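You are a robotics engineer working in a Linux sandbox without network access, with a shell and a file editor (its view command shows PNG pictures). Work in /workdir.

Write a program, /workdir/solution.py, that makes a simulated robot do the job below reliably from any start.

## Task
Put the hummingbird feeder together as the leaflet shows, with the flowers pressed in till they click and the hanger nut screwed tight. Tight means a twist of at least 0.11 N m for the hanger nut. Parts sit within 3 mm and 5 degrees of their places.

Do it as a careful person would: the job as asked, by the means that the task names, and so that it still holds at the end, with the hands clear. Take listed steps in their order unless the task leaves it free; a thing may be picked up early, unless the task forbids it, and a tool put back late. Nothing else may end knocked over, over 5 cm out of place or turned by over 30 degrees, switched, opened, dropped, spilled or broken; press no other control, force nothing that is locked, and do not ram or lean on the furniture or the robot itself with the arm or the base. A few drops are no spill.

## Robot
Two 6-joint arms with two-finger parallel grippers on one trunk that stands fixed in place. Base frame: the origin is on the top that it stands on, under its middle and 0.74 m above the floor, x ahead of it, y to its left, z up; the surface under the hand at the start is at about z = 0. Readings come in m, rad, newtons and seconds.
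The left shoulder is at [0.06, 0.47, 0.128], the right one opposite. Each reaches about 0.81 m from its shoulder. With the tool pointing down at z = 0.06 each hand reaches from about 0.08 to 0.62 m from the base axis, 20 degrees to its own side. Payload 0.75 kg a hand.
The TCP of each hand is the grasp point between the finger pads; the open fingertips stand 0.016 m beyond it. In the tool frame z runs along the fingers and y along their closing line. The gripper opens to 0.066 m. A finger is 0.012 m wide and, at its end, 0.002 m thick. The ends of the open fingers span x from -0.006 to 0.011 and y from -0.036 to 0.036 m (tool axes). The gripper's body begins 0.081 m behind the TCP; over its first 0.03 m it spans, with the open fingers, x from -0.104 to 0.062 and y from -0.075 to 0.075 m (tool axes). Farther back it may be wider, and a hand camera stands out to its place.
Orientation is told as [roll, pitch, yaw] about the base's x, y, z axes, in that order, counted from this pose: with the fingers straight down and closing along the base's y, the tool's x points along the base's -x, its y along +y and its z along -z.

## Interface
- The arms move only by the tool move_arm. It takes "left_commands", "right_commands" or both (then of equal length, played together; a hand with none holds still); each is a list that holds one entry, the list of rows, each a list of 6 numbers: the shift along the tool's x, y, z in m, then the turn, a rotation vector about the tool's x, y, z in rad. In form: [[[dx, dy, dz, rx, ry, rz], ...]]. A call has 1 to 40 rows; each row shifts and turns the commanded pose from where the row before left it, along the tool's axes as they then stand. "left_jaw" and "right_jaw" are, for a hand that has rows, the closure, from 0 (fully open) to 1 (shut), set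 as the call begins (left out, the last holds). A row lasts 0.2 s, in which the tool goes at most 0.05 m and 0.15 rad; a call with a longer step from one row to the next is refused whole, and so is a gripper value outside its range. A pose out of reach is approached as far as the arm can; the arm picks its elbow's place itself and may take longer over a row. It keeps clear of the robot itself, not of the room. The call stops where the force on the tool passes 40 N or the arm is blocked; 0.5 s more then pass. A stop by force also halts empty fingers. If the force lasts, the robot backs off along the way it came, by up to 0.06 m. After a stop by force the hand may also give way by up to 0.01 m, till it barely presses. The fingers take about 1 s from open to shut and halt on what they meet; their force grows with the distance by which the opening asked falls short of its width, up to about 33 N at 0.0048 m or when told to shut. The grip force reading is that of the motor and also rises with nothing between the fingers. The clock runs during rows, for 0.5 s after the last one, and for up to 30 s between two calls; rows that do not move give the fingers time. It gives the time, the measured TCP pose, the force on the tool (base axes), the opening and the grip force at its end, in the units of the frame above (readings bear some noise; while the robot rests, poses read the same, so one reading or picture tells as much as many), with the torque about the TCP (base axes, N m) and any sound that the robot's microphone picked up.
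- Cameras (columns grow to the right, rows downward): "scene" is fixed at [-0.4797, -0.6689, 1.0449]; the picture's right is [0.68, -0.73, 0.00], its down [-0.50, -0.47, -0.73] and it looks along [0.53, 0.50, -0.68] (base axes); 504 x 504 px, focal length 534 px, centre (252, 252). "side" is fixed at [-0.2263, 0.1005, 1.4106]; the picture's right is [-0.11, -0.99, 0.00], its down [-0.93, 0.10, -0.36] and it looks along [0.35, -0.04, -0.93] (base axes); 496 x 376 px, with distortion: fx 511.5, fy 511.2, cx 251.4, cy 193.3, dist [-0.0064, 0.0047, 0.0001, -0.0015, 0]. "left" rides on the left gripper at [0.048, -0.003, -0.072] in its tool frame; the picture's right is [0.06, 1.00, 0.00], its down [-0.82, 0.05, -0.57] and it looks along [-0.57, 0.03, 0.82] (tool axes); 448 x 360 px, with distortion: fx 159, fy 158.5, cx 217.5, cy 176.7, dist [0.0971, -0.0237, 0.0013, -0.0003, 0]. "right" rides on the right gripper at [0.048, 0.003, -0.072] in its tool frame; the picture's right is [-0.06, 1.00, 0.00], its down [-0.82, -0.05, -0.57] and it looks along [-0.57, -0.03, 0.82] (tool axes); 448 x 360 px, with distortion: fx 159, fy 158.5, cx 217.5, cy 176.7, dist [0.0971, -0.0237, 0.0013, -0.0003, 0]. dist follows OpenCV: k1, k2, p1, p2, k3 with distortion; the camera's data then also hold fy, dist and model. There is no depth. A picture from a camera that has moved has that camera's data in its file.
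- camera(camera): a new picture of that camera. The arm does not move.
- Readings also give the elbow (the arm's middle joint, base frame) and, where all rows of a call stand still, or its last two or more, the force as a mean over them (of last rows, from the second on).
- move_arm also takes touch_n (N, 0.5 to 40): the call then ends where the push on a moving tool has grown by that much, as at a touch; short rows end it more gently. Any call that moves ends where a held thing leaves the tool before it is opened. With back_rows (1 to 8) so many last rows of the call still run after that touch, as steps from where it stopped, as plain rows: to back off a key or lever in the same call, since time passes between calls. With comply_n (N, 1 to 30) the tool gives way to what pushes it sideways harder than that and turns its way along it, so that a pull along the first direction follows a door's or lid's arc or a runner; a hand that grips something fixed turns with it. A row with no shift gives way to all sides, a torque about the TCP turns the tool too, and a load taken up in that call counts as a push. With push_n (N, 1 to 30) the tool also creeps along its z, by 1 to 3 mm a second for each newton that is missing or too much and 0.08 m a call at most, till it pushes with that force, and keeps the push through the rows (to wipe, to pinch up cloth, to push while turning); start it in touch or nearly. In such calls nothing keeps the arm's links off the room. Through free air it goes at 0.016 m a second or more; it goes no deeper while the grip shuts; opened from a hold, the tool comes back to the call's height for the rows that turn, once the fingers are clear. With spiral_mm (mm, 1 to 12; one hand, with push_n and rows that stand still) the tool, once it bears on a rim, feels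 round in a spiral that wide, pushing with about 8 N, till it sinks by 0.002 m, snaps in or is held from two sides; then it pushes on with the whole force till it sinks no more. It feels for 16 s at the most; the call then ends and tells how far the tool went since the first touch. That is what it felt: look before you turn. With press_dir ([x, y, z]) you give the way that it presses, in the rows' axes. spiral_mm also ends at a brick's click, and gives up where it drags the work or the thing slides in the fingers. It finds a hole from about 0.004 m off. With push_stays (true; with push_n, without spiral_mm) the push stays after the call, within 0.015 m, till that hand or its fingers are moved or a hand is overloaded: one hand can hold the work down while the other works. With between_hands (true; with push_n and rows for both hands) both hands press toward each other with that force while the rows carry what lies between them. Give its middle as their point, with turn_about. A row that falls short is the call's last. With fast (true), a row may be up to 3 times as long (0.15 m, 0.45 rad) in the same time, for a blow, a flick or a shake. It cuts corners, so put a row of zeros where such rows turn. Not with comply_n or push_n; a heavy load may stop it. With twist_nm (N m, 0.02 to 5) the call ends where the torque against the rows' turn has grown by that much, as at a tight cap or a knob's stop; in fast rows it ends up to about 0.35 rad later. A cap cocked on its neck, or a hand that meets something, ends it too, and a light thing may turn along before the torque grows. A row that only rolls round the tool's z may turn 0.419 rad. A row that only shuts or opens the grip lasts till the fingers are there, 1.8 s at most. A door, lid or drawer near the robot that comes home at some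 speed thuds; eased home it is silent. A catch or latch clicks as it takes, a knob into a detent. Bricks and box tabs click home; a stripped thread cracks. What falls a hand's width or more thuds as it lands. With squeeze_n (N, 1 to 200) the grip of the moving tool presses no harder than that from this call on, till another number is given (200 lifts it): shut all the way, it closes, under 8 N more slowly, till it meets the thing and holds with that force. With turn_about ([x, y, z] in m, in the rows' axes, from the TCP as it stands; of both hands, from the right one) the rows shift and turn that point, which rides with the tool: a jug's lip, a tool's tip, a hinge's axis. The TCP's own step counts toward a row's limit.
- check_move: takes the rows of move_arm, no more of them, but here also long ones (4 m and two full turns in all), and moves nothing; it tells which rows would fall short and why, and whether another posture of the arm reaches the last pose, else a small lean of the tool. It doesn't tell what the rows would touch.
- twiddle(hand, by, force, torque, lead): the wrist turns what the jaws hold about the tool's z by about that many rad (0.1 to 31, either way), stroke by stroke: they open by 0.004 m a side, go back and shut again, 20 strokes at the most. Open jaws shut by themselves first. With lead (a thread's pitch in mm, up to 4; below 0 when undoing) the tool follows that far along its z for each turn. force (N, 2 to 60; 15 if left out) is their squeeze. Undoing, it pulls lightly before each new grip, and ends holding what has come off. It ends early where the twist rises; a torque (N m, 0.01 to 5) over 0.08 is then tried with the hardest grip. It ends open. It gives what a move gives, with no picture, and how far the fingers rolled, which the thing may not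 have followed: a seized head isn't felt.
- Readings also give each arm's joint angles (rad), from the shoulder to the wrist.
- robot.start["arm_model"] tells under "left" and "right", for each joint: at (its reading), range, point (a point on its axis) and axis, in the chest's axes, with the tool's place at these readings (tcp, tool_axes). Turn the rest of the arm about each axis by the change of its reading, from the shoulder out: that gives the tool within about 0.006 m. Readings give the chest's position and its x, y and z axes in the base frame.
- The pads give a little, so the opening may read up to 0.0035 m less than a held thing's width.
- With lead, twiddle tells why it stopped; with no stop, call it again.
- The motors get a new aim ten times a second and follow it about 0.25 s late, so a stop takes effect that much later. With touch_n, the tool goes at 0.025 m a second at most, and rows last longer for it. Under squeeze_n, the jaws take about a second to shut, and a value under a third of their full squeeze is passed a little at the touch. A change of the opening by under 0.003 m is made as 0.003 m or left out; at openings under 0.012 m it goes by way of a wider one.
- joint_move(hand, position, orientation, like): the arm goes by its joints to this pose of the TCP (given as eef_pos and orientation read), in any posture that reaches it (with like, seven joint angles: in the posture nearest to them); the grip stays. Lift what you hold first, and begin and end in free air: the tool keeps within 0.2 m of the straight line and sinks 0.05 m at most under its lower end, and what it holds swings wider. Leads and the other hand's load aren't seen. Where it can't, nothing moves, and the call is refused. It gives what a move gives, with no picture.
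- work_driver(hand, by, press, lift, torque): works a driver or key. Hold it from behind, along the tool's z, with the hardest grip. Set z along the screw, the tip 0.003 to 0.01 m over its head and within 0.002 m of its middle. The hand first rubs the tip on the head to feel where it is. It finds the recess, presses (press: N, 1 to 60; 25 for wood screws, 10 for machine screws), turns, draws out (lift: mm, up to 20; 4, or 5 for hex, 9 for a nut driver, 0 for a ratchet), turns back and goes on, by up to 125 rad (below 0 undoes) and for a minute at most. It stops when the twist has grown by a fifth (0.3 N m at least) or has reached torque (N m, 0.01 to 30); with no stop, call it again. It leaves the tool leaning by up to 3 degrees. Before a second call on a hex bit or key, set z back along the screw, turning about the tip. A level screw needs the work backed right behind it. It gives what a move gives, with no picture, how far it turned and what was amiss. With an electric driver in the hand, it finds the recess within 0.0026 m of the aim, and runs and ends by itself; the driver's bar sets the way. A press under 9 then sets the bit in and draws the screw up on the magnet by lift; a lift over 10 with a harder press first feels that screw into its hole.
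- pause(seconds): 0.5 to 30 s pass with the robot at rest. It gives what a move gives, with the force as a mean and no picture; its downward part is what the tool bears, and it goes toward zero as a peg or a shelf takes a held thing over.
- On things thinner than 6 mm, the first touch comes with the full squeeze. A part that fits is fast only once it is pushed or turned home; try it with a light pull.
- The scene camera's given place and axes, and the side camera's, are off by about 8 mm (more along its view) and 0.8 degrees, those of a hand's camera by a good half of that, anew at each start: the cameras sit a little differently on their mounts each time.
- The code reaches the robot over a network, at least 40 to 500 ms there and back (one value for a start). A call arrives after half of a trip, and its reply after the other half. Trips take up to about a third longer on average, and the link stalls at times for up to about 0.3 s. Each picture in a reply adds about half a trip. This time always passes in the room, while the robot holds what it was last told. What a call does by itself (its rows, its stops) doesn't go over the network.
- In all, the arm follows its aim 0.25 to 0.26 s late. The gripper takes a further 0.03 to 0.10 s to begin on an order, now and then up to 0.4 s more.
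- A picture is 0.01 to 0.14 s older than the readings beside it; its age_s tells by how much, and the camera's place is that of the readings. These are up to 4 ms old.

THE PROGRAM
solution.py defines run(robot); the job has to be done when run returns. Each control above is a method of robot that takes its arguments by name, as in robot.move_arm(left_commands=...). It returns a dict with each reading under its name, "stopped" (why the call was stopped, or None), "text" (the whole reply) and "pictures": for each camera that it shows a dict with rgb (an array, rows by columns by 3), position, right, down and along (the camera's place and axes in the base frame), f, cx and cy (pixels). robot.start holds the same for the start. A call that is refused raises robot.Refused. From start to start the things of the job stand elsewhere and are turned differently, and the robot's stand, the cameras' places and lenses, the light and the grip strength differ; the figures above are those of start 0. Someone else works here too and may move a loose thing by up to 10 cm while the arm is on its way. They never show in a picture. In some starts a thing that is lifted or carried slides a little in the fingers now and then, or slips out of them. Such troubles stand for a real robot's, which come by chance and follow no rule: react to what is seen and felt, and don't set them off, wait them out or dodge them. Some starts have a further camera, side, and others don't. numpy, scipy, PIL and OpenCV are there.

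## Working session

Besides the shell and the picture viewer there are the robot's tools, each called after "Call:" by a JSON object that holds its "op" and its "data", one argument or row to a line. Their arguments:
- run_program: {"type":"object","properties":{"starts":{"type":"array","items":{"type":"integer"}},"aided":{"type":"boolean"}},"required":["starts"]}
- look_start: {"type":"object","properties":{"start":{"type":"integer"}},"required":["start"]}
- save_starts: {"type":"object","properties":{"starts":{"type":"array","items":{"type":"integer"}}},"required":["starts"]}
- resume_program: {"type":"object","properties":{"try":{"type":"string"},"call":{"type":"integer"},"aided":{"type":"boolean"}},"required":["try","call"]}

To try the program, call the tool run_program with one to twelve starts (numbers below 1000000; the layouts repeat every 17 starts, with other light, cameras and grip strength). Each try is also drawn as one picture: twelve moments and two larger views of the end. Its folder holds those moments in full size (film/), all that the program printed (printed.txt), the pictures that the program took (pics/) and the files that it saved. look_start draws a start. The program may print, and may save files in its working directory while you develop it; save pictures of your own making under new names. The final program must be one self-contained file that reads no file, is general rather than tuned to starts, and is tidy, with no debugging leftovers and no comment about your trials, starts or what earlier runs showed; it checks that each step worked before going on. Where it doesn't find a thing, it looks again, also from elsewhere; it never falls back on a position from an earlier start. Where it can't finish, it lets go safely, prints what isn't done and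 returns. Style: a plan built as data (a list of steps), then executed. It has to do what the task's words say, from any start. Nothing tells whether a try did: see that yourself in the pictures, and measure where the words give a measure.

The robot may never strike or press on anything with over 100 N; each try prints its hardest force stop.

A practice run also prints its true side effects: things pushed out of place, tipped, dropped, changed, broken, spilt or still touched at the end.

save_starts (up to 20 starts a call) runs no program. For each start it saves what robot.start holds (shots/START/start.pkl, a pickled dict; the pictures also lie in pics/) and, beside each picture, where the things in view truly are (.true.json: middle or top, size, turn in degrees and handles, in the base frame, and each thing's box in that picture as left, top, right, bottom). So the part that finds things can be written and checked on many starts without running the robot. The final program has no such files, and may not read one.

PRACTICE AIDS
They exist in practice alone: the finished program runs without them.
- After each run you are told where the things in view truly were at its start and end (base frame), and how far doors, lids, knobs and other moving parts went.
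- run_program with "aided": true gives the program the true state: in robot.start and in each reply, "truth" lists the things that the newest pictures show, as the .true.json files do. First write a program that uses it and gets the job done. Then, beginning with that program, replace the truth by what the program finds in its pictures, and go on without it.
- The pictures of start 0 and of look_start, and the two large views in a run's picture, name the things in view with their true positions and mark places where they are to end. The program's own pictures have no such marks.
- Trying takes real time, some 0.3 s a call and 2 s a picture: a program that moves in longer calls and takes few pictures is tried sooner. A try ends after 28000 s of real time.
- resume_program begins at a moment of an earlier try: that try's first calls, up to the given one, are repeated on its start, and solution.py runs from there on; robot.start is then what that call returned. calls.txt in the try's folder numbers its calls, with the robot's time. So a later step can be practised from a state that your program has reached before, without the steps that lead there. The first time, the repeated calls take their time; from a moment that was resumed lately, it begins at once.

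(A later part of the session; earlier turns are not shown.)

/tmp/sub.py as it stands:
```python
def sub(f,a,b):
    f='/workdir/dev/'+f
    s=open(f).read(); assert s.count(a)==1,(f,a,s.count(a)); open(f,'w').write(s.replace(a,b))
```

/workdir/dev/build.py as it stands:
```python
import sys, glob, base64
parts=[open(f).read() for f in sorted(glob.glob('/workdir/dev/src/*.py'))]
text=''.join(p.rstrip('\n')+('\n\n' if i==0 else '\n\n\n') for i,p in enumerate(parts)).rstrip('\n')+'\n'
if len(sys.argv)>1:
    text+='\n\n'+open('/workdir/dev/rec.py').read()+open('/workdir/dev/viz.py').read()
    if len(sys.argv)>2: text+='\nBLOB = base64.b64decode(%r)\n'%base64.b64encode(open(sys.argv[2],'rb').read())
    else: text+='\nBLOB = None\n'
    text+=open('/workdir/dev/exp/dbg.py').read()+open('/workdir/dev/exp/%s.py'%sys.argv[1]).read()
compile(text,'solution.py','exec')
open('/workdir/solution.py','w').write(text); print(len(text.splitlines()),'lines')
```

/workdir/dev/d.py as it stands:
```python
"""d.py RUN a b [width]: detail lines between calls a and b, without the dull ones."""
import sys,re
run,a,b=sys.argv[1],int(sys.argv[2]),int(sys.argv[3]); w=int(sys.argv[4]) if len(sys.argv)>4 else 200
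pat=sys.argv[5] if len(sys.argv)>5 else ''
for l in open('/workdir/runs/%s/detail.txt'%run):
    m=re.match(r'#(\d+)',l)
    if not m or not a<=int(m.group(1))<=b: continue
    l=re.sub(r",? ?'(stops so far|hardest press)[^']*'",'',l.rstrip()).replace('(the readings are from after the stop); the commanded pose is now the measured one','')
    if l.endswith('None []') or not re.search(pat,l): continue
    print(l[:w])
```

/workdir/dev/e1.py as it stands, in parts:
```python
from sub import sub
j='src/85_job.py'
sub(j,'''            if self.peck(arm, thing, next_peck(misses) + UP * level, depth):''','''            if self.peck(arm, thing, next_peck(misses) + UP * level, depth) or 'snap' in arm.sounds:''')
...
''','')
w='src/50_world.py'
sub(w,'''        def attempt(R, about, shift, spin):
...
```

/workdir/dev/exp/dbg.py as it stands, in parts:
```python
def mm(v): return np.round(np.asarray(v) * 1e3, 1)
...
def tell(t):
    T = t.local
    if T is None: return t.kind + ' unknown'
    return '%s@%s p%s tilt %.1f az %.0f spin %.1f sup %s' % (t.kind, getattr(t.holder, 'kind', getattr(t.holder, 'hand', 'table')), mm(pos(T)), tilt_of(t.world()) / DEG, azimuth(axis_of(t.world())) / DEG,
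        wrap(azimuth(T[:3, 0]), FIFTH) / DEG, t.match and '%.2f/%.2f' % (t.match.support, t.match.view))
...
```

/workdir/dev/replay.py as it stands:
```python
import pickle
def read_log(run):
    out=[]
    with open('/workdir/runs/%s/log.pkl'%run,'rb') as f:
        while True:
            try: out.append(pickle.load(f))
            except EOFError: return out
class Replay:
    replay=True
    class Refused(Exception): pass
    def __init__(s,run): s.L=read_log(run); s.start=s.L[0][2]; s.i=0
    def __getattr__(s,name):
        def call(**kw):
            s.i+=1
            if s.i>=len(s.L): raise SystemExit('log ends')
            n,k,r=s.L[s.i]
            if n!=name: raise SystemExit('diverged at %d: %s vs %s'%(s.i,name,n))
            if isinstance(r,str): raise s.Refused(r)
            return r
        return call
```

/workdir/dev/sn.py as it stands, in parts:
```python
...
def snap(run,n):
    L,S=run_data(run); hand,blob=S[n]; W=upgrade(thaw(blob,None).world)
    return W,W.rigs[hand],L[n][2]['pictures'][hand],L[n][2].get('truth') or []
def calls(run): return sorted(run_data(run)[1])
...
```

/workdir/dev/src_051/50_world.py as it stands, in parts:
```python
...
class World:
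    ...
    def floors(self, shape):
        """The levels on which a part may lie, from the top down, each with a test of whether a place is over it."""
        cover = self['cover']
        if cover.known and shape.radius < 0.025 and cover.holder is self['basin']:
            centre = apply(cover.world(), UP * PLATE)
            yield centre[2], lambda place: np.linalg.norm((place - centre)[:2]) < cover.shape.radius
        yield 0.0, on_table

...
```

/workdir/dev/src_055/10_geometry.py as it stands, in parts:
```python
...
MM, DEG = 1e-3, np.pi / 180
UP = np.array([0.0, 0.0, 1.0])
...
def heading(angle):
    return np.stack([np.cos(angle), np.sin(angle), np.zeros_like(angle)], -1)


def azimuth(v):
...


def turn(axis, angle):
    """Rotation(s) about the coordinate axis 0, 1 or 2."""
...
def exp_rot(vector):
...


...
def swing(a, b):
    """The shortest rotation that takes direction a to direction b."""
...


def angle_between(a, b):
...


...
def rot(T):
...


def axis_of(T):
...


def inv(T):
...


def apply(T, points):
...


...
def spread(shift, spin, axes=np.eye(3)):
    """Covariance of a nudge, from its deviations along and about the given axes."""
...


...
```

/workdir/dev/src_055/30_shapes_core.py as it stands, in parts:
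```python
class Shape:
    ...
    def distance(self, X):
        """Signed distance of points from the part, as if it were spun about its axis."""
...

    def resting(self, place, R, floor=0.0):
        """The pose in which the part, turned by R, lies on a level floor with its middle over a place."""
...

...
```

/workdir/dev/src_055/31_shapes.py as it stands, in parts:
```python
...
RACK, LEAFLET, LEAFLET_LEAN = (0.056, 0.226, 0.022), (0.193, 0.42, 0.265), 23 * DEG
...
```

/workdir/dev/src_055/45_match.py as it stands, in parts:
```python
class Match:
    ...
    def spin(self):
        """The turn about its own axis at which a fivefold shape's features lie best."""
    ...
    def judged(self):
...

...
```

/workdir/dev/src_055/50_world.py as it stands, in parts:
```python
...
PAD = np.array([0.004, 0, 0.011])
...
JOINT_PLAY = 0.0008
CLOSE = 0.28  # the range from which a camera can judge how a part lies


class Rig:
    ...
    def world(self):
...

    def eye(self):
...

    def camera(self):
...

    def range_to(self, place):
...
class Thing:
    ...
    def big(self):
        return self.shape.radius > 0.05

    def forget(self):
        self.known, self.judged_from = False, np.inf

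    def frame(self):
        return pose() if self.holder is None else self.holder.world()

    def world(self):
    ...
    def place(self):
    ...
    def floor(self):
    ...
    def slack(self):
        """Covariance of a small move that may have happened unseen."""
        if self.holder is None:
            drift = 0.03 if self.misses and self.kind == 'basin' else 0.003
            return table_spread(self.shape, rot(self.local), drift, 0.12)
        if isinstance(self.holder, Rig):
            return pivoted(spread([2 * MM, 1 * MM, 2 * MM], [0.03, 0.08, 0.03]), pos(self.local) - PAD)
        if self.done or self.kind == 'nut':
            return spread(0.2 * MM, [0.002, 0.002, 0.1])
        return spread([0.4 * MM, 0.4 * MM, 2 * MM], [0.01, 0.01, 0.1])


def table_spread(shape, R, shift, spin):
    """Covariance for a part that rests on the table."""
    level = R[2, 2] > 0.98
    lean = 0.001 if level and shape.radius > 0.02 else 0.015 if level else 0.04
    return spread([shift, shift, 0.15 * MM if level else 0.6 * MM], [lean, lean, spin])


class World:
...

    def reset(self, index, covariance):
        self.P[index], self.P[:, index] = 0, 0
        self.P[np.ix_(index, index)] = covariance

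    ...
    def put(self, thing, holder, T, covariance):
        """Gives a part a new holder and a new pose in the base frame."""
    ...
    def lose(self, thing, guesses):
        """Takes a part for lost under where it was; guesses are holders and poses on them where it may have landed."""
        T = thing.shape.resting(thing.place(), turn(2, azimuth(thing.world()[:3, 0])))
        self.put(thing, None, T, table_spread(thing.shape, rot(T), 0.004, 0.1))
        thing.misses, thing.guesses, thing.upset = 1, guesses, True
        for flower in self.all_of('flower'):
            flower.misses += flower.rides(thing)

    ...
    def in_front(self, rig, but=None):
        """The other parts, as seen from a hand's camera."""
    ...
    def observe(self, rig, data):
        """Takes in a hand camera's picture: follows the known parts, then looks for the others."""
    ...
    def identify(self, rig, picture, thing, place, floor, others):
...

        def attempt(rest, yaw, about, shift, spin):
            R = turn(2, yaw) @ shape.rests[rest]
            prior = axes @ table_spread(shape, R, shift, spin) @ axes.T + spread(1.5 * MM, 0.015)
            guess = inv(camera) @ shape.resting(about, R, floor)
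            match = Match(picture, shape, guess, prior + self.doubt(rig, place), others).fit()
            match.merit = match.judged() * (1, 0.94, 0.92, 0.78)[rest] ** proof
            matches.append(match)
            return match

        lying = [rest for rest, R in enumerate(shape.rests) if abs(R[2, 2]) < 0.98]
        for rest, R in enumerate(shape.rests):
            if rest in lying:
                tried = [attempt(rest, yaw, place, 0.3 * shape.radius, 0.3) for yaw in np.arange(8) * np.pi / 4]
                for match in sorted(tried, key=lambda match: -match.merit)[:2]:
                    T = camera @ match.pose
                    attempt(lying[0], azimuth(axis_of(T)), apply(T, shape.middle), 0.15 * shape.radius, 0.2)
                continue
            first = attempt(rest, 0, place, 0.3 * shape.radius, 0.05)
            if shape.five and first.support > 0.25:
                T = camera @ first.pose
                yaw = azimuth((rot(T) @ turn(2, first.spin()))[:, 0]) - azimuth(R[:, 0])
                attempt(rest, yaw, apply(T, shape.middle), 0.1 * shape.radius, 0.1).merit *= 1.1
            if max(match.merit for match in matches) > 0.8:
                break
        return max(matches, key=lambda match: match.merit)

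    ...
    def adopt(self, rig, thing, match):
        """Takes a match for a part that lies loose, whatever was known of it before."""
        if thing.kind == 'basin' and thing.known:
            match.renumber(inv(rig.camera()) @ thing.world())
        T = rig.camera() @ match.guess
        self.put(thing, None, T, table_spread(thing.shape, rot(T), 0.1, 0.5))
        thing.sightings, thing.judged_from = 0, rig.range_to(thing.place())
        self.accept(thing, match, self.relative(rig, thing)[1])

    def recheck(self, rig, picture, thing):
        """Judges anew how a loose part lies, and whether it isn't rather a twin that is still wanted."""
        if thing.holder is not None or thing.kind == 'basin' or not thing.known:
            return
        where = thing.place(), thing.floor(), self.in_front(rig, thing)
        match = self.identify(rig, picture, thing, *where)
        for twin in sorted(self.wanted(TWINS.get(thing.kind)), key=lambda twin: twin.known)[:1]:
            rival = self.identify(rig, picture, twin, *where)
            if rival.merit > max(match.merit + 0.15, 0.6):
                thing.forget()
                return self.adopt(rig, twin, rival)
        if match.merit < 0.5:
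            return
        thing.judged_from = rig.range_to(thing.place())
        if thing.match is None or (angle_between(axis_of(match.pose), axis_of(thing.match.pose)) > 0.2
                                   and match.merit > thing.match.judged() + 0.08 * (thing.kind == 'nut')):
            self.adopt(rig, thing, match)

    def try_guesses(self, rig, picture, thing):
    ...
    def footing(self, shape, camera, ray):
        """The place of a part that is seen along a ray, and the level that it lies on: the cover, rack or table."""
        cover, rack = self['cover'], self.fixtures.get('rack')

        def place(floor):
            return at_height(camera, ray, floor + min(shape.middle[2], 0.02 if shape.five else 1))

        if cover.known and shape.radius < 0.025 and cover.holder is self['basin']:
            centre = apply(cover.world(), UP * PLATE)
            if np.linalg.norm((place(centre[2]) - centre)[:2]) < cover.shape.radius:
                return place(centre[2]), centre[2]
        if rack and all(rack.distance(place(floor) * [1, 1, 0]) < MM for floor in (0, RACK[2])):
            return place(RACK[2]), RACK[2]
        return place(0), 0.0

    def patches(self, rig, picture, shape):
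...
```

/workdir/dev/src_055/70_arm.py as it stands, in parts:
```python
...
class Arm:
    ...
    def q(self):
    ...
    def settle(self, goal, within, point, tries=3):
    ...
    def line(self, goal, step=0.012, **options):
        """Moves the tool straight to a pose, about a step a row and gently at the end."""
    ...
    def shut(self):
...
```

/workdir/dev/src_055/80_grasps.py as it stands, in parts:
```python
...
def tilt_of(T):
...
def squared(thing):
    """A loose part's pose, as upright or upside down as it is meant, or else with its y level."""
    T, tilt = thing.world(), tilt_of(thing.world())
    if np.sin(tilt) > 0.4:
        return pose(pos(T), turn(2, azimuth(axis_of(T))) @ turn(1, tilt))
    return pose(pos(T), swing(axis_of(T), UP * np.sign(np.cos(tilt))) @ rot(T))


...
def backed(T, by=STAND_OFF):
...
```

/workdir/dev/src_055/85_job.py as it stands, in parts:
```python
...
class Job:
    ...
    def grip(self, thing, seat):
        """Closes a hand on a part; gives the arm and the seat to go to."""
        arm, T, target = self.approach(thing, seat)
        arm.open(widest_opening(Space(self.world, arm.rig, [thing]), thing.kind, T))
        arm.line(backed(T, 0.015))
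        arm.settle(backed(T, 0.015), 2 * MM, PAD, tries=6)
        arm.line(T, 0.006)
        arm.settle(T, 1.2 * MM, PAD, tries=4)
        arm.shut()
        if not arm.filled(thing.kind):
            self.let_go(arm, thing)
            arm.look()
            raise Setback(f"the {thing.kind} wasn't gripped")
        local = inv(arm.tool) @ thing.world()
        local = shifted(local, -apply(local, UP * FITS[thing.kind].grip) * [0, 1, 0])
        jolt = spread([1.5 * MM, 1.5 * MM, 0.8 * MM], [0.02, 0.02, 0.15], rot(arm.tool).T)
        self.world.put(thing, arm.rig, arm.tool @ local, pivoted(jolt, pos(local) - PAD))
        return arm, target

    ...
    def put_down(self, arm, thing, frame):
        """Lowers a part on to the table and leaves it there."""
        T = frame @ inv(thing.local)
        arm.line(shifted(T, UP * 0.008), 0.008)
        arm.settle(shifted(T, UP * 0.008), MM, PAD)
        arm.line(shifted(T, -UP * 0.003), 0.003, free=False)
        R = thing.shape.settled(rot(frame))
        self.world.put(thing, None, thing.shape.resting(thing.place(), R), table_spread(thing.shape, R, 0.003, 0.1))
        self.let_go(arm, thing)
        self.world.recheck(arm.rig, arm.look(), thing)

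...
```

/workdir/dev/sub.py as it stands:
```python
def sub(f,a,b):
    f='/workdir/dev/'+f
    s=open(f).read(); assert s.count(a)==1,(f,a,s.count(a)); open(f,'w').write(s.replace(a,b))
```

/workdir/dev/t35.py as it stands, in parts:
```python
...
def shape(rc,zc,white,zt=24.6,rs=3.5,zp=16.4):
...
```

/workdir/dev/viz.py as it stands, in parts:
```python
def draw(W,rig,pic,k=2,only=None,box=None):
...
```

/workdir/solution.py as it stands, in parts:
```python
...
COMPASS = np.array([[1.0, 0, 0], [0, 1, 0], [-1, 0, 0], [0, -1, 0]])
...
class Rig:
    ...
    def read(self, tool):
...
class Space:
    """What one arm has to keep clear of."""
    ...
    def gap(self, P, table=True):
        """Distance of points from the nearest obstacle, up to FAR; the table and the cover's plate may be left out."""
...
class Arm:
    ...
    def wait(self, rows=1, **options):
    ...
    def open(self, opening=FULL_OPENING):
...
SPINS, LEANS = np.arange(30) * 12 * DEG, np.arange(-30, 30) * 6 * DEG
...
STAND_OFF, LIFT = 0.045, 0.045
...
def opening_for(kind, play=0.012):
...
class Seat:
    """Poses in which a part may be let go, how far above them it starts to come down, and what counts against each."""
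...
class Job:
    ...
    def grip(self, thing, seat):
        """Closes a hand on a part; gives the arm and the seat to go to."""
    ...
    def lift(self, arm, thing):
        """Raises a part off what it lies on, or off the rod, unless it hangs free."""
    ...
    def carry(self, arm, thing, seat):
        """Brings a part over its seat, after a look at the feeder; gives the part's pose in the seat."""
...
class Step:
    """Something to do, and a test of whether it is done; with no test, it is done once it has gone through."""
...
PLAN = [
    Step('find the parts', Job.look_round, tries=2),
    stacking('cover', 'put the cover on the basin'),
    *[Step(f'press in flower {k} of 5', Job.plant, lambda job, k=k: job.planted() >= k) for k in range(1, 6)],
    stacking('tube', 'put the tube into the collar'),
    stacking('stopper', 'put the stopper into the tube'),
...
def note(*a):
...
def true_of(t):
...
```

```bash
cd /workdir/dev; grep -n "table_spread" src/*.py exp/dbg.py viz.py rec.py; cat > /tmp/ed.py <<'EOF'
import sys; sys.path.insert(0,'/workdir/dev')
from sub import sub
W='src/50_world.py'
sub(W,'''        return self.shape.radius > 0.05

''','''        return self.shape.radius > 0.05

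    @property
    def may_lean(self):
        """A wide part that has fallen may be propped up by whatever it fell on."""
        return self.big and self.upset and self.holder is None and self.kind != 'basin'

''')
sub(W,'''            return table_spread(self.shape, rot(self.local), drift, 0.12)
''','''            return self.at_rest(rot(self.local), drift, 0.12)
''')
sub(W,'''        return spread([0.4 * MM, 0.4 * MM, 2 * MM], [0.01, 0.01, 0.1])


def table_spread(shape, R, shift, spin):
    """Covariance for a part that rests on the table."""
    level = R[2, 2] > 0.98
    lean = 0.001 if level and shape.radius > 0.02 else 0.015 if level else 0.04
    return spread([shift, shift, 0.15 * MM if level else 0.6 * MM], [lean, lean, spin])
''','''        return spread([0.4 * MM, 0.4 * MM, 2 * MM], [0.01, 0.01, 0.1])

    def at_rest(self, R, shift, spin):
        """Covariance for the part as it rests on the table, turned by R."""
        if self.may_lean:
            return spread([shift, shift, 6 * MM], [0.1, 0.1, spin])
        level = R[2, 2] > 0.98
        lean = 0.001 if level and self.shape.radius > 0.02 else 0.015 if level else 0.04
        return spread([shift, shift, 0.15 * MM if level else 0.6 * MM], [lean, lean, spin])
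''')
sub(W,'''        T = thing.shape.resting(thing.place(), turn(2, azimuth(thing.world()[:3, 0])))
        self.put(thing, None, T, table_spread(thing.shape, rot(T), 0.004, 0.1))
        thing.misses, thing.guesses, thing.upset = 1, guesses, True
''','''        T = thing.shape.resting(thing.place(), turn(2, azimuth(thing.world()[:3, 0])), self.level_under(thing.place()))
        thing.holder, thing.upset = None, True
        self.put(thing, None, T, thing.at_rest(rot(T), 0.004, 0.1))
        thing.misses, thing.guesses = 1, guesses
''')
sub(W,'''    def reset(self, index, covariance):
''','''    def near_rack(self, place, within):
        return 'rack' in self.fixtures and self.fixtures['rack'].distance(place * [1, 1, 0]) < within

    def level_under(self, place):
        return RACK[2] * self.near_rack(place, MM)

    def reset(self, index, covariance):
''')
sub(W,'''        def attempt(rest, yaw, about, shift, spin):
            R = turn(2, yaw) @ shape.rests[rest]
            prior = axes @ table_spread(shape, R, shift, spin) @ axes.T + spread(1.5 * MM, 0.015)
''','''        def attempt(rest, yaw, about, shift, spin, lean=np.eye(3)):
            R = lean @ turn(2, yaw) @ shape.rests[rest]
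            prior = axes @ thing.at_rest(R, shift, spin) @ axes.T + spread(1.5 * MM, 0.015)
''')
sub(W,'''            first = attempt(rest, 0, place, 0.3 * shape.radius, 0.05)
            if shape.five and first.support > 0.25:
                T = camera @ first.pose
                yaw = azimuth((rot(T) @ turn(2, first.spin()))[:, 0]) - azimuth(R[:, 0])
                attempt(rest, yaw, apply(T, shape.middle), 0.1 * shape.radius, 0.1).merit *= 1.1
''','''            first = max((attempt(rest, 0, place, 0.3 * shape.radius, 0.05, lean)
                         for lean in PROPPED[:None if thing.may_lean else 1]), key=lambda match: match.merit)
            if (shape.five or thing.may_lean) and first.support > 0.25:
                T = camera @ first.pose
                lean = swing(R[:, 2], axis_of(T)) if thing.may_lean else np.eye(3)
                spun = lean.T @ rot(T) @ turn(2, first.spin() if shape.five else 0)
                yaw = azimuth(spun[:, 0]) - azimuth(R[:, 0])
                attempt(rest, yaw, apply(T, shape.middle), 0.1 * shape.radius, 0.1, lean).merit *= 1.1
''')
sub(W,'''        self.put(thing, None, T, table_spread(thing.shape, rot(T), 0.1, 0.5))
''','''        self.put(thing, None, T, thing.at_rest(rot(T), 0.1, 0.5))
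''')
sub(W,'''        where = thing.place(), thing.floor(), self.in_front(rig, thing)
''','''        camera, spot = rig.camera(), (thing.place(), thing.floor())
        if self.near_rack(thing.place(), 0.02) and not thing.big:
            spot = self.footing(thing.shape, camera, apply(inv(camera), thing.place()))
        where = *spot, self.in_front(rig, thing)
''')
sub(W,'''        if thing.match is None or (angle_between(axis_of(match.pose), axis_of(thing.match.pose)) > 0.2
                                   and match.merit > thing.match.judged() + 0.08 * (thing.kind == 'nut')):
            self.adopt(rig, thing, match)
''','''        was, margin = thing.match, 0.08 * (thing.kind == 'nut')
        turned = was and angle_between(axis_of(match.pose), axis_of(was.pose)) > 0.2
        if was is None or (turned or abs(spot[1] - thing.floor()) > 0.012) and match.merit > was.judged() + margin:
            self.adopt(rig, thing, match)
''')
sub(W,'''        cover, rack = self['cover'], self.fixtures.get('rack')
''','''        cover = self['cover']
''')
sub(W,'''        if rack and all(rack.distance(place(floor) * [1, 1, 0]) < MM for floor in (0, RACK[2])):
            return place(RACK[2]), RACK[2]
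        return place(0), 0.0
''','''        level = min(self.level_under(place(floor)) for floor in (0, RACK[2]))
        return place(level), level
''')
sub(W,'''CLOSE = 0.28  # the range from which a camera can judge how a part lies
''','''CLOSE = 0.28  # the range from which a camera can judge how a part lies
PROPPED = [np.eye(3)] + [exp_rot(tilt * DEG * heading(k * np.pi / 3)) for tilt in (14, 30) for k in range(6)]
''')
J='src/85_job.py'
sub(J,'''table_spread(thing.shape, R, 0.003, 0.1))''','''thing.at_rest(R, 0.003, 0.1))''')
sub(J,'''        arm.line(backed(T, 0.015))
        arm.settle(backed(T, 0.015), 2 * MM, PAD, tries=6)
        arm.line(T, 0.006)
        arm.settle(T, 1.2 * MM, PAD, tries=4)
        arm.shut()
''','''        for goal, step, within, tries in ((backed(T, 0.015), 0.012, 2 * MM, 6), (T, 0.006, 1.2 * MM, 4)):
            if not arm.line(goal, step) and arm.reply['stopped']:
                break
            arm.settle(goal, within, PAD, tries)
        else:
            arm.shut()
''')
G='src/80_grasps.py'
sub(G,'''    """A loose part's pose, as upright or upside down as it is meant, or else with its y level."""
    T, tilt = thing.world(), tilt_of(thing.world())
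''','''    """A loose part's pose, as upright or upside down as it is meant, or else with its y level; if propped, as it is."""
    T, tilt = thing.world(), tilt_of(thing.world())
    if thing.may_lean:
        return T
''')
EOF
python3 /tmp/ed.py; grep -n "def swing" -A 8 src/10_geometry.py; grep -n "def at_height" -A 8 src/*.py; grep -n "def heading" -A 4 src/10_geometry.py
```

```text
src/50_world.py:139:            return table_spread(self.shape, rot(self.local), drift, 0.12)
src/50_world.py:147:def table_spread(shape, R, shift, spin):
src/50_world.py:194:        self.put(thing, None, T, table_spread(thing.shape, rot(T), 0.004, 0.1))
src/50_world.py:329:            prior = axes @ table_spread(shape, R, shift, spin) @ axes.T + spread(1.5 * MM, 0.015)
src/50_world.py:365:        self.put(thing, None, T, table_spread(thing.shape, rot(T), 0.1, 0.5))
src/85_job.py:196:        self.world.put(thing, None, thing.shape.resting(thing.place(), R), table_spread(thing.shape, R, 0.003, 0.1))
44:def swing(a, b):
45-    """The shortest rotation that takes direction a to direction b."""
46-    axis = np.cross(a, b)
47-    if np.linalg.norm(axis) < 1e-9:
48-        axis = np.cross(a, [0.6, 0.8, 0.0]) * 1e-9
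49-    return exp_rot(unit(axis) * np.arctan2(np.linalg.norm(axis), a @ b))
50-
51-
52-def angle_between(a, b):
src/40_picture.py:24:def at_height(camera, rays, z):
src/40_picture.py-25-    """Where rays in the camera's frame meet a level plane; those that miss it land far off."""
src/40_picture.py-26-    rays = rays @ rot(camera).T
src/40_picture.py-27-    return pos(camera) + rays * ((z - pos(camera)[2]) / np.minimum(rays[..., 2:], -1e-3))
src/40_picture.py-28-
src/40_picture.py-29-
src/40_picture.py-30-def hues(rgb, wood):
src/40_picture.py-31-    """How much redder than green, and greener than blue, each pixel is than the wood."""
src/40_picture.py-32-    r, g, b = np.moveaxis(np.log(rgb / wood + 0.07), -1, 0).astype(np.float32)
16:def heading(angle):
17-    return np.stack([np.cos(angle), np.sin(angle), np.zeros_like(angle)], -1)
18-
19-
20-def azimuth(v):
```

```bash
cd /workdir/dev; cat > t105.py <<'EOF'
from sn import *
import time,sys
run='055_start200'
ns=[n for n in calls(run) if 546<n<=700]
W=None
for n in ns[:16]:
    W0,rig0,data,truth=snap(run,n)
    if W is None:
        W=W0; sh=W['shade']; W.lose(sh,[])
    rig=W.rigs[rig0.hand]; rig.q=rig0.q.copy(); rig.opening=rig0.opening
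    t0=time.process_time(); pic=W.observe(rig,data); sh=W['shade']
    tr=[o for o in truth if 'shade' in o['name']]
    print(n,'%.1fs'%(time.process_time()-t0),tell(sh),mm(apply(sh.world(),UP*sh.shape.height/2)),'miss',sh.misses,'range %.2f'%rig.range_to(sh.place()),[(mm(o['centre']),o['tilt']) for o in tr])
    cv2.imwrite('/tmp/p%d.png'%n,draw(W,rig,pic)[...,::-1])
EOF
python3 t105.py
```

```text
552 0.2s shade@table p[ 277.6 -209.6    8.9] tilt 7.2 az -67 spin -12.5 sup 0.61/0.82 [ 278.6 -212.    29.3] miss 0 range 0.23 [(array([ 294., -217.,   41.]), 16)]
555 0.5s shade@table p[ 273.  -229.8   15.6] tilt 33.9 az -91 spin -13.1 sup 0.75/0.74 [ 272.7 -241.3   32.7] miss 0 range 0.13 [(array([ 294., -217.,   41.]), 16)]
558 0.2s shade@table p[ 275.1 -217.5   20.3] tilt 20.0 az -115 spin -21.3 sup 0.84/0.86 [ 272.1 -223.9   39.6] miss 0 range 0.22 [(array([ 294., -217.,   41.]), 16)]
561 0.2s shade@table p[ 275.1 -217.6   20.3] tilt 20.0 az -115 spin -21.3 sup None [ 272.1 -223.9   39.6] miss 0 range 0.24 [(array([ 294., -217.,   41.]), 16)]
564 0.5s shade@table p[ 285.1 -212.4   19.8] tilt 17.9 az -8 spin 1.4 sup 0.95/1.00 [ 291.4 -213.3   39.4] miss 0 range 0.24 [(array([ 294., -217.,   41.]), 16)]
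567 0.2s shade@table p[ 283.9 -212.3   21. ] tilt 17.4 az -8 spin 1.5 sup 0.99/0.80 [ 290.  -213.2   40.6] miss 0 range 0.32 [(array([ 294., -217.,   41.]), 16)]
570 0.2s shade@table p[ 283.9 -212.3   21.1] tilt 17.0 az -8 spin 1.3 sup 0.99/1.00 [ 289.8 -213.2   40.7] miss 0 range 0.31 [(array([ 294., -217.,   41.]), 16)]
573 0.1s shade@table p[ 283.9 -212.3   21. ] tilt 17.1 az -8 spin 0.3 sup 0.98/0.49 [ 289.9 -213.2   40.7] miss 0 range 0.31 [(array([ 294., -217.,   41.]), 16)]
576 0.7s shade@table p[ 284.  -212.2   21. ] tilt 16.8 az -8 spin 0.3 sup 0.98/0.80 [ 289.8 -213.1   40.7] miss 0 range 0.14 [(array([ 294., -217.,   41.]), 16)]
579 0.2s shade@table p[ 284.  -212.2   21.1] tilt 16.7 az -8 spin 0.2 sup 1.00/0.88 [ 289.8 -213.    40.8] miss 0 range 0.22 [(array([ 294., -217.,   41.]), 16)]
582 0.1s shade@table p[ 284.  -212.2   21.1] tilt 16.7 az -8 spin -3.4 sup 0.78/1.00 [ 289.9 -213.    40.8] miss 0 range 0.22 [(array([ 294., -217.,   41.]), 16)]
585 0.2s shade@table p[ 284.1 -212.2   21.1] tilt 16.7 az -8 spin -5.5 sup 0.82/0.93 [ 289.9 -213.    40.8] miss 0 range 0.23 [(array([ 294., -217.,   41.]), 16)]
588 0.2s shade@table p[ 284.1 -212.2   21.1] tilt 16.7 az -8 spin -5.5 sup 0.99/0.79 [ 289.9 -213.    40.7] miss 0 range 0.32 [(array([ 294., -217.,   41.]), 16)]
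591 0.2s shade@table p[ 284.  -212.2   21. ] tilt 16.6 az -8 spin -5.5 sup 0.98/1.00 [ 289.9 -213.    40.7] miss 0 range 0.31 [(array([ 294., -217.,   41.]), 16)]
594 0.1s shade@table p[ 284.1 -212.2   21. ] tilt 16.7 az -8 spin -5.5 sup 0.98/0.49 [ 289.9 -213.    40.7] miss 0 range 0.30 [(array([ 294., -217.,   41.]), 16)]
597 0.2s shade@table p[ 284.  -212.2   21. ] tilt 16.6 az -8 spin -5.6 sup 0.98/0.76 [ 289.8 -213.    40.7] miss 0 range 0.14 [(array([ 294., -217.,   41.]), 16)]
```

```bash
cd /workdir/dev; cat > exp/rack.py <<'EOF'

def drop_at(job, thing, spots, height, R):
    W = job.world
    seat = Seat(np.array([thing.shape.resting(spot, turn(2, s) @ R, RACK[2] + height) for spot in spots for s in SPINS]), LIFT, False)
    arm, _ = job.grip(thing, seat); job.lift(arm, thing); frame = job.carry(arm, thing, seat)
    arm.line(frame @ inv(thing.local), 0.008); arm.open(opening_for(thing.kind, 0.02))
    W.lose(thing, []); arm.line(backed(arm.tool, 0.08)); arm.wait(4)
    note('DROPPED', thing.kind, true_of(thing)); print('dropped', thing.kind, true_of(thing))
def dropper(kind, across, alongs, height, rest=0):
    def do(job):
        W = job.world; thing = W[kind]; rack = W.fixtures['rack']
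        spots = [apply(rack.T, np.array([a, along, 0])) for a in across for along in alongs]
        if thing.big:
            space = Space(W, W.rigs['left'], [thing], parked=True)
            spots = sorted(spots, key=lambda p: -space.gap(p + UP * 0.04 + thing.shape.radius * COMPASS).min())[:2]
        if not attempt(job.find, thing) or not attempt(drop_at, job, thing, spots, height, thing.shape.rests[rest]): attempt(job.recover)
    return Step('drop ' + kind, do, tries=1, needed=False)
PLAN[:] = [PLAN[0], dropper('cover', (-0.06, 0.06), (-0.06, 0, 0.06), 0.008), PLAN[1], PLAN[7], PLAN[8], dropper('shade', (-0.07, 0.07), (-0.06, 0, 0.06), 0.008), PLAN[9],
           dropper('moat', (0.004,), (0.04,), 0.006), dropper('nut', (-0.004,), (-0.05,), 0.006), *PLAN[10:]]
EOF
python3 build.py rack; cd ..; python3 -c "import ast;ast.parse(open('solution.py').read())"
```

```text
2739 lines
```

Call:
{"op": "run_program", "data": {
  "starts": [195,197,200,202],
  "aided": true
}}

```text
start 195: the program ran to its end; ended at 926 s after 673 calls; force stops 0; side effects: none; picture: runs/056_start195/film.png
truly, at the start (base frame, m): feeder basin middle [0.355, 0.059, 0.097], turned -90.0 degrees; feeder cover middle [0.251, 0.307, 0.014], turned -93.0 degrees; nectar tube middle [0.106, 0.314, 0.043], turned 65.0 degrees; tube stopper middle [0.448, 0.207, 0.009], turned -124.0 degrees; rain shade middle [0.512, -0.173, 0.021], turned -118.0 degrees; ant moat middle [0.472, -0.359, 0.011], turned 119.0 degrees; feeding flower middle [0.194, 0.053, 0.013], turned -4.0 degrees; feeding flower middle [0.481, 0.11, 0.013], turned 12.0 degrees; feeding flower middle [0.327, -0.165, 0.013], turned 76.0 degrees; feeding flower middle [0.219, -0.289, 0.013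], turned 108.0 degrees; feeding flower middle [0.175, -0.175, 0.013], turned -100.0 degrees; hanger nut middle [0.302, -0.351, 0.014], turned -141.0 degrees; flower rack middle [0.207, -0.122, 0.011], turned -70.0 degrees; leaflet middle [0.64, 0.293, 0.133], turned -89.0 degrees
truly, at the end (base frame, m): feeder basin middle [0.351, 0.067, 0.097], turned -103.0 degrees; feeder cover middle [0.352, 0.067, 0.032], turned 111.0 degrees; nectar tube middle [0.352, 0.067, 0.073], turned 122.0 degrees; tube stopper middle [0.351, 0.068, 0.117], turned -153.0 degrees; rain shade middle [0.351, 0.068, 0.139], turned -141.0 degrees; ant moat middle [0.351, 0.068, 0.171], turned 105.0 degrees; feeding flower middle [0.194, 0.053, 0.013], turned -4.0 degrees; feeding flower middle [0.481, 0.11, 0.013], turned 12.0 degrees; feeding flower middle [0.327, -0.165, 0.013], turned 76.0 degrees; feeding flower middle [0.219, -0.289, 0.013], turned 108.0 degrees; feeding flower middle [0.186, -0.183, 0.009], turned -172.0 degrees; hanger nut middle [0.351, 0.068, 0.2], turned 107.0 degrees
dropped cover TRUE [146, -140, 27] foot -0.004 tilt 14
dropped shade TRUE [161, -203, 34] foot -0.006 tilt 11
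dropped moat TRUE [199, -82, 33] foot 0.022 tilt 0
dropped nut TRUE [223, -170, 36] foot 0.019 tilt 90
Not seen in place: flower, flower, flower, flower, flower

start 197: the program ran to its end; ended at 1105 s after 721 calls; force stops 0; side effects: none; picture: runs/056_start197/film.png
truly, at the start (base frame, m): feeder basin middle [0.351, 0.037, 0.097], turned -99.0 degrees; feeder cover middle [0.224, 0.286, 0.014], turned -3.0 degrees; nectar tube middle [0.475, 0.333, 0.043], turned 176.0 degrees; tube stopper middle [0.325, 0.453, 0.009], turned 12.0 degrees; rain shade middle [0.392, -0.18, 0.021], turned 95.0 degrees; ant moat middle [0.168, -0.345, 0.011], turned 53.0 degrees; feeding flower middle [0.177, 0.173, 0.013], turned 7.0 degrees; feeding flower middle [0.201, -0.414, 0.013], turned 99.0 degrees; feeding flower middle [0.209, -0.074, 0.013], turned -24.0 degrees; feeding flower middle [0.27, -0.421, 0.013], turned 92.0 degrees; feeding flower middle [0.511, -0.109, 0.013], turned -74.0 degrees; hanger nut middle [0.096, -0.282, 0.014], turned 108.0 degrees; flower rack middle [0.26, -0.185, 0.011], turned -90.0 degrees; leaflet middle [0.63, 0.159, 0.133], turned -92.0 degrees
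truly, at the end (base frame, m): feeder basin middle [0.35, 0.086, 0.097], turned -104.0 degrees; feeder cover middle [0.35, 0.086, 0.032], turned -31.0 degrees; nectar tube middle [0.35, 0.086, 0.073], turned 130.0 degrees; tube stopper middle [0.35, 0.087, 0.117], turned -46.0 degrees; rain shade middle [0.35, 0.087, 0.139], turned 65.0 degrees; ant moat middle [0.351, 0.088, 0.171], turned 22.0 degrees; feeding flower middle [0.177, 0.173, 0.013], turned 7.0 degrees; feeding flower middle [0.201, -0.414, 0.013], turned 99.0 degrees; feeding flower middle [0.209, -0.074, 0.013], turned -24.0 degrees; feeding flower middle [0.27, -0.421, 0.013], turned 92.0 degrees; feeding flower middle [0.511, -0.109, 0.013], turned -74.0 degrees; hanger nut middle [0.35, 0.087, 0.2], turned 109.0 degrees
dropped cover TRUE [202, -182, 28] foot -0.008 tilt 14
#185 Setback: the stopper wasn't gripped
dropped shade TRUE [193, -186, 35] foot -0.005 tilt 12
dropped moat TRUE [266, -146, 33] foot 0.022 tilt 0
dropped nut TRUE [264, -236, 36] foot 0.019 tilt 90
Not seen in place: flower, flower, flower, flower, flower

start 200: the program ran to its end; ended at 1134 s after 771 calls; force stops 0; side effects: none; picture: runs/056_start200/film.png
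truly, at the start (base frame, m): feeder basin middle [0.336, -0.05, 0.097], turned -88.0 degrees; feeder cover middle [0.241, 0.206, 0.014], turned -178.0 degrees; nectar tube middle [0.371, 0.099, 0.043], turned -129.0 degrees; tube stopper middle [0.328, 0.406, 0.009], turned -105.0 degrees; rain shade middle [0.375, -0.288, 0.021], turned -172.0 degrees; ant moat middle [0.2, -0.508, 0.011], turned 71.0 degrees; feeding flower middle [0.204, -0.391, 0.013], turned -120.0 degrees; feeding flower middle [0.175, 0.014, 0.013], turned -40.0 degrees; feeding flower middle [0.383, -0.463, 0.013], turned -60.0 degrees; feeding flower middle [0.118, -0.357, 0.013], turned 74.0 degrees; feeding flower middle [0.269, -0.45, 0.013], turned -23.0 degrees; hanger nut middle [0.196, -0.088, 0.014], turned 96.0 degrees; leaflet middle [0.56, 0.065, 0.133], turned -89.0 degrees; flower rack middle [0.21, -0.235, 0.011], turned -90.0 degrees
truly, at the end (base frame, m): feeder basin middle [0.337, -0.055, 0.097], turned -101.0 degrees; feeder cover middle [0.337, -0.054, 0.032], turned 115.0 degrees; nectar tube middle [0.337, -0.053, 0.073], turned 172.0 degrees; tube stopper middle [0.338, -0.053, 0.117], turned -138.0 degrees; rain shade middle [0.338, -0.053, 0.139], turned -172.0 degrees; ant moat middle [0.338, -0.053, 0.171], turned -119.0 degrees; feeding flower middle [0.204, -0.391, 0.013], turned -120.0 degrees; feeding flower middle [0.175, 0.014, 0.013], turned -40.0 degrees; feeding flower middle [0.383, -0.463, 0.013], turned -60.0 degrees; feeding flower middle [0.121, -0.345, 0.009], turned 111.0 degrees; feeding flower middle [0.269, -0.45, 0.013], turned -23.0 degrees; hanger nut middle [0.337, -0.054, 0.2], turned 41.0 degrees; flower rack middle [0.21, -0.235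, 0.011], turned -90.0 degrees
dropped cover TRUE [151, -233, 28] foot -0.006 tilt 14
dropped shade TRUE [129, -296, 36] foot -0.005 tilt 12
dropped moat TRUE [214, -195, 33] foot 0.022 tilt 0
dropped nut TRUE [204, -280, 34] foot 0.012 tilt 99
Not seen in place: flower, flower, flower, flower, flower

start 202: the program ran to its end; ended at 995 s after 740 calls; force stops 0; side effects: none; picture: runs/056_start202/film.png
truly, at the start (base frame, m): feeder basin middle [0.34, 0.128, 0.097], turned -98.0 degrees; feeder cover middle [0.372, 0.388, 0.014], turned -44.0 degrees; nectar tube middle [0.224, 0.394, 0.043], turned 136.0 degrees; tube stopper middle [0.116, 0.258, 0.009], turned 10.0 degrees; rain shade middle [0.582, -0.097, 0.021], turned 82.0 degrees; ant moat middle [0.43, -0.242, 0.011], turned 21.0 degrees; feeding flower middle [0.185, 0.149, 0.013], turned -66.0 degrees; feeding flower middle [0.167, -0.121, 0.013], turned -60.0 degrees; feeding flower middle [0.508, 0.023, 0.013], turned 10.0 degrees; feeding flower middle [0.314, -0.203, 0.013], turned -151.0 degrees; feeding flower middle [0.338, -0.143, 0.013], turned -158.0 degrees; hanger nut middle [0.101, -0.157, 0.014], turned 104.0 degrees; flower rack middle [0.26, -0.085, 0.011], turned -90.0 degrees; leaflet middle [0.613, 0.328, 0.133], turned -89.0 degrees
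truly, at the end (base frame, m): feeder basin middle [0.336, 0.132, 0.097], turned -101.0 degrees; feeder cover middle [0.336, 0.132, 0.032], turned -31.0 degrees; nectar tube middle [0.336, 0.133, 0.073], turned 169.0 degrees; tube stopper middle [0.336, 0.134, 0.117], turned 80.0 degrees; rain shade middle [0.336, 0.134, 0.139], turned 88.0 degrees; ant moat middle [0.336, 0.134, 0.171], turned 93.0 degrees; feeding flower middle [0.185, 0.149, 0.013], turned -66.0 degrees; feeding flower middle [0.161, -0.113, 0.009], turned -51.0 degrees; feeding flower middle [0.508, 0.023, 0.013], turned 10.0 degrees; feeding flower middle [0.314, -0.203, 0.013], turned -151.0 degrees; feeding flower middle [0.338, -0.143, 0.013], turned -158.0 degrees; hanger nut middle [0.336, 0.133, 0.2], turned -65.0 degrees
dropped cover TRUE [196, -85, 35] foot 0.022 tilt 0
dropped shade TRUE [185, -23, 34] foot -0.001 tilt 10
dropped moat TRUE [261, -44, 33] foot 0.022 tilt 0
dropped nut TRUE [261, -138, 36] foot 0.019 tilt 90
Not seen in place: flower, flower, flower, flower, flower
```

```bash
cd /workdir/dev; python3 d.py 056_start197 160 215 230; for s in 195 197 200 202; do grep -E "APPROACH (cover|shade|moat|nut)" ../runs/056_start$s/detail.txt | cut -c1-170; echo; done
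```

```text
#165   PECK tube aim [ 0.  0. 15.] got [ 1.2 -1.2  6.9] True F [-1.6, 1.0, 0.7]
#174 look left w61.4 ba0.87 co0.92 sh1.00 tu1.00 fl0.88 fl0.97 MISS
#174 LEFT tube@basin p[ 0.2 -0.  31.8] tilt 0.3 az -139 spin 17.8 sup 1.00/0.82 TRUE [351, 38, 74] foot 0.031 tilt 0
#174 STEP put the tube into the collar True t 302.5 real 69 cpu 2
#178 look left w65.5 st0.89 MISS
#178 APPROACH stopper@table p[313.8 458.5   0.1] tilt 0.0 az -91 spin 1.4 sup 0.89/1.00 TRUE [325, 453, 9] foot 0.0 tilt 0 left pitch 42 final True q [-0.34  0.39  1.83  0.26  1.57  0.34]
#185 look left w65.9 st0.97 MISS
#185 SETBACK the stopper wasn't gripped ['<lambda>', 'stack', 'bring', 'grip']
#189 look left w65.9 st0.88 MISS
#189 APPROACH stopper@table p[371.7 428.9   0. ] tilt 0.0 az 167 spin -27.7 sup 0.88/1.00 TRUE [382, 423, 9] foot 0.0 tilt 0 left pitch 36 final True q [-0.62  0.07  2.26  0.72  1.    0.98]
#197 look left w51.4 st0.95 MISS  stopper@left p[-4.8  0.1 19.7] tilt 0.4 az 74 spin 13.2 sup 0.95/0.82 TRUE [381, 422, 56] foot 0.047 tilt 0
#200 look left w51.4 ba0.76 co0.85 sh1.00 st0.96 tu1.00 fl0.79 fl0.85 MISS  stopper@left p[-4.8  0.  19.6] tilt 0.9 az -67 spin 13.2 sup 0.96/0.83 TRUE [450, 38, 221] foot 0.212 tilt 1
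#204 look left w51.4 ba0.80 co0.81 sh1.00 st0.96 fl0.88 fl0.78 MISS  stopper@left p[-4.9  0.1 19.7] tilt 0.8 az -45 spin 13.3 sup 0.96/0.82 TRUE [351, 39, 210] foot 0.201 tilt 1
#210   PECK stopper aim [ 0.   0.  85.6] got [ 0.4  0.1 77.1] True F [3.1, -7.8, 2.5]
#59 APPROACH cover@table p[241.1 309.9  -0.2] tilt 0.0 az -32 spin -2.7 sup 0.98/0.91 TRUE [251, 307, 14] foot 0.0 tilt 0 left pitch 30 final False q [-0.2  -0.11  2.37 -
#80 APPROACH cover@table p[ 141.2 -137.8   13.8] tilt 13.9 az -160 spin 11.1 sup 0.96/0.90 TRUE [146, -140, 27] foot -0.004 tilt 14 right pitch 30 final True q [0.93 0.11
#219 APPROACH shade@table p[ 504.6 -168.8   -0.5] tilt 0.0 az -42 spin 35.1 sup 1.00/0.77 TRUE [512, -173, 21] foot 0.0 tilt 0 right pitch 42 final False q [0.28 0.45 1.6
#240 APPROACH shade@table p[ 155.3 -199.1   13.5] tilt 10.5 az -155 spin -11.6 sup 0.99/0.78 TRUE [161, -203, 34] foot -0.006 tilt 11 right pitch 32 final True q [0.89 0.
#279 APPROACH moat@table p[ 465.3 -354.9   -0.1] tilt 0.0 az -150 spin -35.2 sup 0.97/1.00 TRUE [472, -359, 11] foot 0.0 tilt 0 right pitch 0 final False q [0.25 0.31 1.7
#297 APPROACH nut@table p[ 309.5 -336.8   13. ] tilt 87.5 az -143 spin 15.6 sup 0.80/1.00 TRUE [302, -351, 14] foot 0.0 tilt 90 right pitch 32 final None q [ 0.52  0.35  
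#313 APPROACH moat@table p[189.6 -79.3  22. ] tilt 0.0 az 142 spin -35.6 sup 0.91/1.00 TRUE [199, -82, 33] foot 0.022 tilt 0 right pitch 30 final True q [0.92 0.34 1.71 0
#357 APPROACH nut@table p[ 231.1 -171.7   36.1] tilt 90.9 az 171 spin -26.2 sup 0.63/1.00 TRUE [223, -173, 36] foot 0.019 tilt 90 right pitch 55 final False q [ 1.69  0.2
#383 APPROACH nut@table p[120.7 102.6   0.1] tilt 0.9 az 96 spin 24.7 sup 0.89/1.00 TRUE [134, 100, 19] foot 0.0 tilt 0 left pitch -0 final True q [-1.39  0.17  1.92 -0.0

#59 APPROACH cover@table p[217.6 290.1   0. ] tilt 0.0 az -61 spin 16.3 sup 0.95/0.89 TRUE [224, 286, 14] foot 0.0 tilt 0 left pitch 36 final False q [-0.22 -0.04  2.36 -
#81 APPROACH cover@table p[ 204.8 -180.3   14.8] tilt 14.5 az -178 spin -22.9 sup 0.98/0.88 TRUE [202, -182, 28] foot -0.008 tilt 14 right pitch 35 final True q [0.6  0.0
#238 APPROACH shade@table p[ 391.2 -175.1   -0.3] tilt 0.0 az -128 spin -20.7 sup 1.00/0.78 TRUE [392, -180, 21] foot 0.0 tilt 0 right pitch 42 final False q [0.34 0.17 2
#257 APPROACH shade@table p[ 195.1 -184.8   14.5] tilt 11.5 az -179 spin -34.7 sup 0.99/0.78 TRUE [193, -186, 35] foot -0.005 tilt 12 right pitch 31 final True q [0.76 0.
#298 APPROACH moat@table p[ 168.6 -343.6   -0.1] tilt 0.0 az -124 spin -6.0 sup 0.90/1.00 TRUE [168, -345, 11] foot 0.0 tilt 0 right pitch 24 final False q [ 0.8  -0.09  
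#314 APPROACH nut@table p[  96.6 -301.1   14.3] tilt 88.8 az 94 spin -33.4 sup 0.88/1.00 TRUE [96, -282, 14] foot 0.0 tilt 90 right pitch 23 final None q [ 1.46 -0.07  2.
#330 APPROACH moat@table p[ 262.5 -143.9   22.1] tilt 0.0 az 56 spin 24.6 sup 0.93/1.00 TRUE [266, -146, 33] foot 0.022 tilt 0 right pitch 24 final True q [ 1.27  0.08  2
#363 APPROACH nut@table p[ 277.7 -243.3   36.1] tilt 89.6 az 146 spin 19.2 sup 0.85/1.00 TRUE [264, -236, 36] foot 0.019 tilt 90 right pitch 0 final None q [ 0.83 -0.06  
#403 APPROACH nut@table p[ 157.8 -127.4   13.5] tilt 86.3 az 155 spin 24.2 sup 0.77/1.00 TRUE [144, -122, 14] foot -0.003 tilt 90 right pitch 10 final False q [1.2  0.1  
#426 APPROACH nut@table p[ 353.7 -141.4   13.6] tilt 86.5 az -57 spin 29.6 sup 0.79/1.00 TRUE [366, -163, 14] foot -0.004 tilt 89 right pitch -44 final False q [ 0.37  0.
#448 APPROACH nut@table p[101.  120.6   0.1] tilt 0.2 az 78 spin 35.7 sup 0.94/1.00 TRUE [109, 120, 19] foot 0.0 tilt 0 left pitch -0 final True q [-1.42  0.12  1.99 -0.0

#59 APPROACH cover@table p[242.4 205.6  -0.1] tilt 0.0 az -35 spin -16.4 sup 0.97/0.86 TRUE [241, 206, 14] foot 0.0 tilt 0 left pitch 42 final False q [-0.4   0.01  2.38 
#82 APPROACH cover@table p[ 151.  -234.2   14.5] tilt 13.8 az 179 spin 0.5 sup 0.96/0.86 TRUE [151, -233, 28] foot -0.006 tilt 14 right pitch 34 final True q [0.71 0.04 2
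#225 APPROACH shade@table p[ 372.1 -291.3   -0.5] tilt 0.0 az -9 spin -15.6 sup 1.00/0.80 TRUE [375, -288, 21] foot 0.0 tilt 0 right pitch 36 final False q [ 0.11 -0.    
#245 APPROACH shade@table p[ 133.8 -297.6   15.8] tilt 12.3 az 159 spin 0.5 sup 0.99/0.69 TRUE [129, -296, 36] foot -0.005 tilt 12 right pitch 36 final True q [ 0.6  -0.1
#284 APPROACH moat@table p[ 200.3 -508.3   -0.1] tilt 0.0 az -84 spin -2.0 sup 0.85/1.00 TRUE [200, -508, 11] foot 0.0 tilt 0 right pitch 36 final False q [-0.02  0.05  2
#302 APPROACH nut@table p[ 199.8 -106.6   14.5] tilt 90.1 az 97 spin -29.1 sup 0.83/1.00 TRUE [196, -88, 14] foot 0.0 tilt 90 right pitch 30 final None q [1.02 0.   2.27 
#321 APPROACH moat@table p[ 215.2 -195.2   22.1] tilt 0.0 az 84 spin -0.1 sup 0.97/1.00 TRUE [214, -195, 33] foot 0.022 tilt 0 right pitch 12 final True q [0.94 0.1  1.96
#360 APPROACH nut@table p[ 222.  -276.5   36.8] tilt 96.4 az -168 spin 2.9 sup 1.00/1.00 TRUE [204, -280, 34] foot 0.012 tilt 99 right pitch 0 final False q [ 0.89 -0.26 
#385 APPROACH nut@table p[150.9  84.1  13.4] tilt 88.9 az 60 spin 5.3 sup 0.95/1.00 TRUE [159, 100, 14] foot -0.006 tilt 88 left pitch 47 final False q [-0.86  0.12  2.33
#409 APPROACH nut@table p[ 102.3 -101.6    0.1] tilt 0.7 az -59 spin -23.3 sup 0.76/1.00 TRUE [102, -102, 19] foot 0.0 tilt 0 right pitch -0 final True q [1.46 0.16 1.93 

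#59 APPROACH cover@table p[374.7 389.6   0. ] tilt 0.0 az -114 spin -25.7 sup 0.96/0.91 TRUE [372, 388, 14] foot 0.0 tilt 0 left pitch 24 final False q [ 0.06 -0.06  2.26
#79 APPROACH cover@table p[201.1 -83.1  20.8] tilt 0.4 az -156 spin 12.0 sup 0.95/0.89 TRUE [196, -85, 35] foot 0.022 tilt 0 left pitch 48 final True q [-0.99  0.75  1.13
#225 APPROACH shade@table p[588.  -95.6  -0.5] tilt 0.0 az 89 spin 20.0 sup 1.00/0.77 TRUE [582, -97, 21] foot 0.0 tilt 0 right pitch 42 final False q [0.46 0.66 1.29 0.6
#245 APPROACH shade@table p[192.9 -21.5  12.1] tilt 10.4 az 175 spin 34.8 sup 0.98/0.77 TRUE [185, -23, 34] foot -0.001 tilt 10 right pitch 38 final True q [0.99 0.59 1.3
#295 APPROACH moat@table p[ 433.7 -241.4   -0.3] tilt 0.0 az -10 spin -0.2 sup 0.95/1.00 TRUE [430, -242, 11] foot 0.0 tilt 0 right pitch 0 final False q [ 0.56  0.36  1.
#312 APPROACH nut@table p[ 105.1 -173.7   13.6] tilt 89.0 az 90 spin 34.5 sup 0.90/1.00 TRUE [101, -157, 14] foot 0.0 tilt 90 right pitch 17 final None q [ 1.47  0.22  1.
#334 APPROACH moat@table p[265.2 -42.4  22. ] tilt 0.0 az -59 spin 35.7 sup 0.96/1.00 TRUE [261, -44, 33] foot 0.022 tilt 0 left pitch 6 final True q [-1.23  0.66  1.06  
#383 APPROACH nut@table p[ 281.2 -146.6   35.9] tilt 90.0 az 149 spin 22.9 sup 0.97/1.00 TRUE [261, -138, 36] foot 0.019 tilt 90 left pitch 42 final False q [-1.46  0.72 
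#410 APPROACH nut@table p[ 99.3 118.3   0. ] tilt 0.3 az -122 spin -0.2 sup 0.95/1.00 TRUE [94, 116, 19] foot 0.0 tilt 0 left pitch -0 final True q [-1.47  0.13  1.98  0.
```

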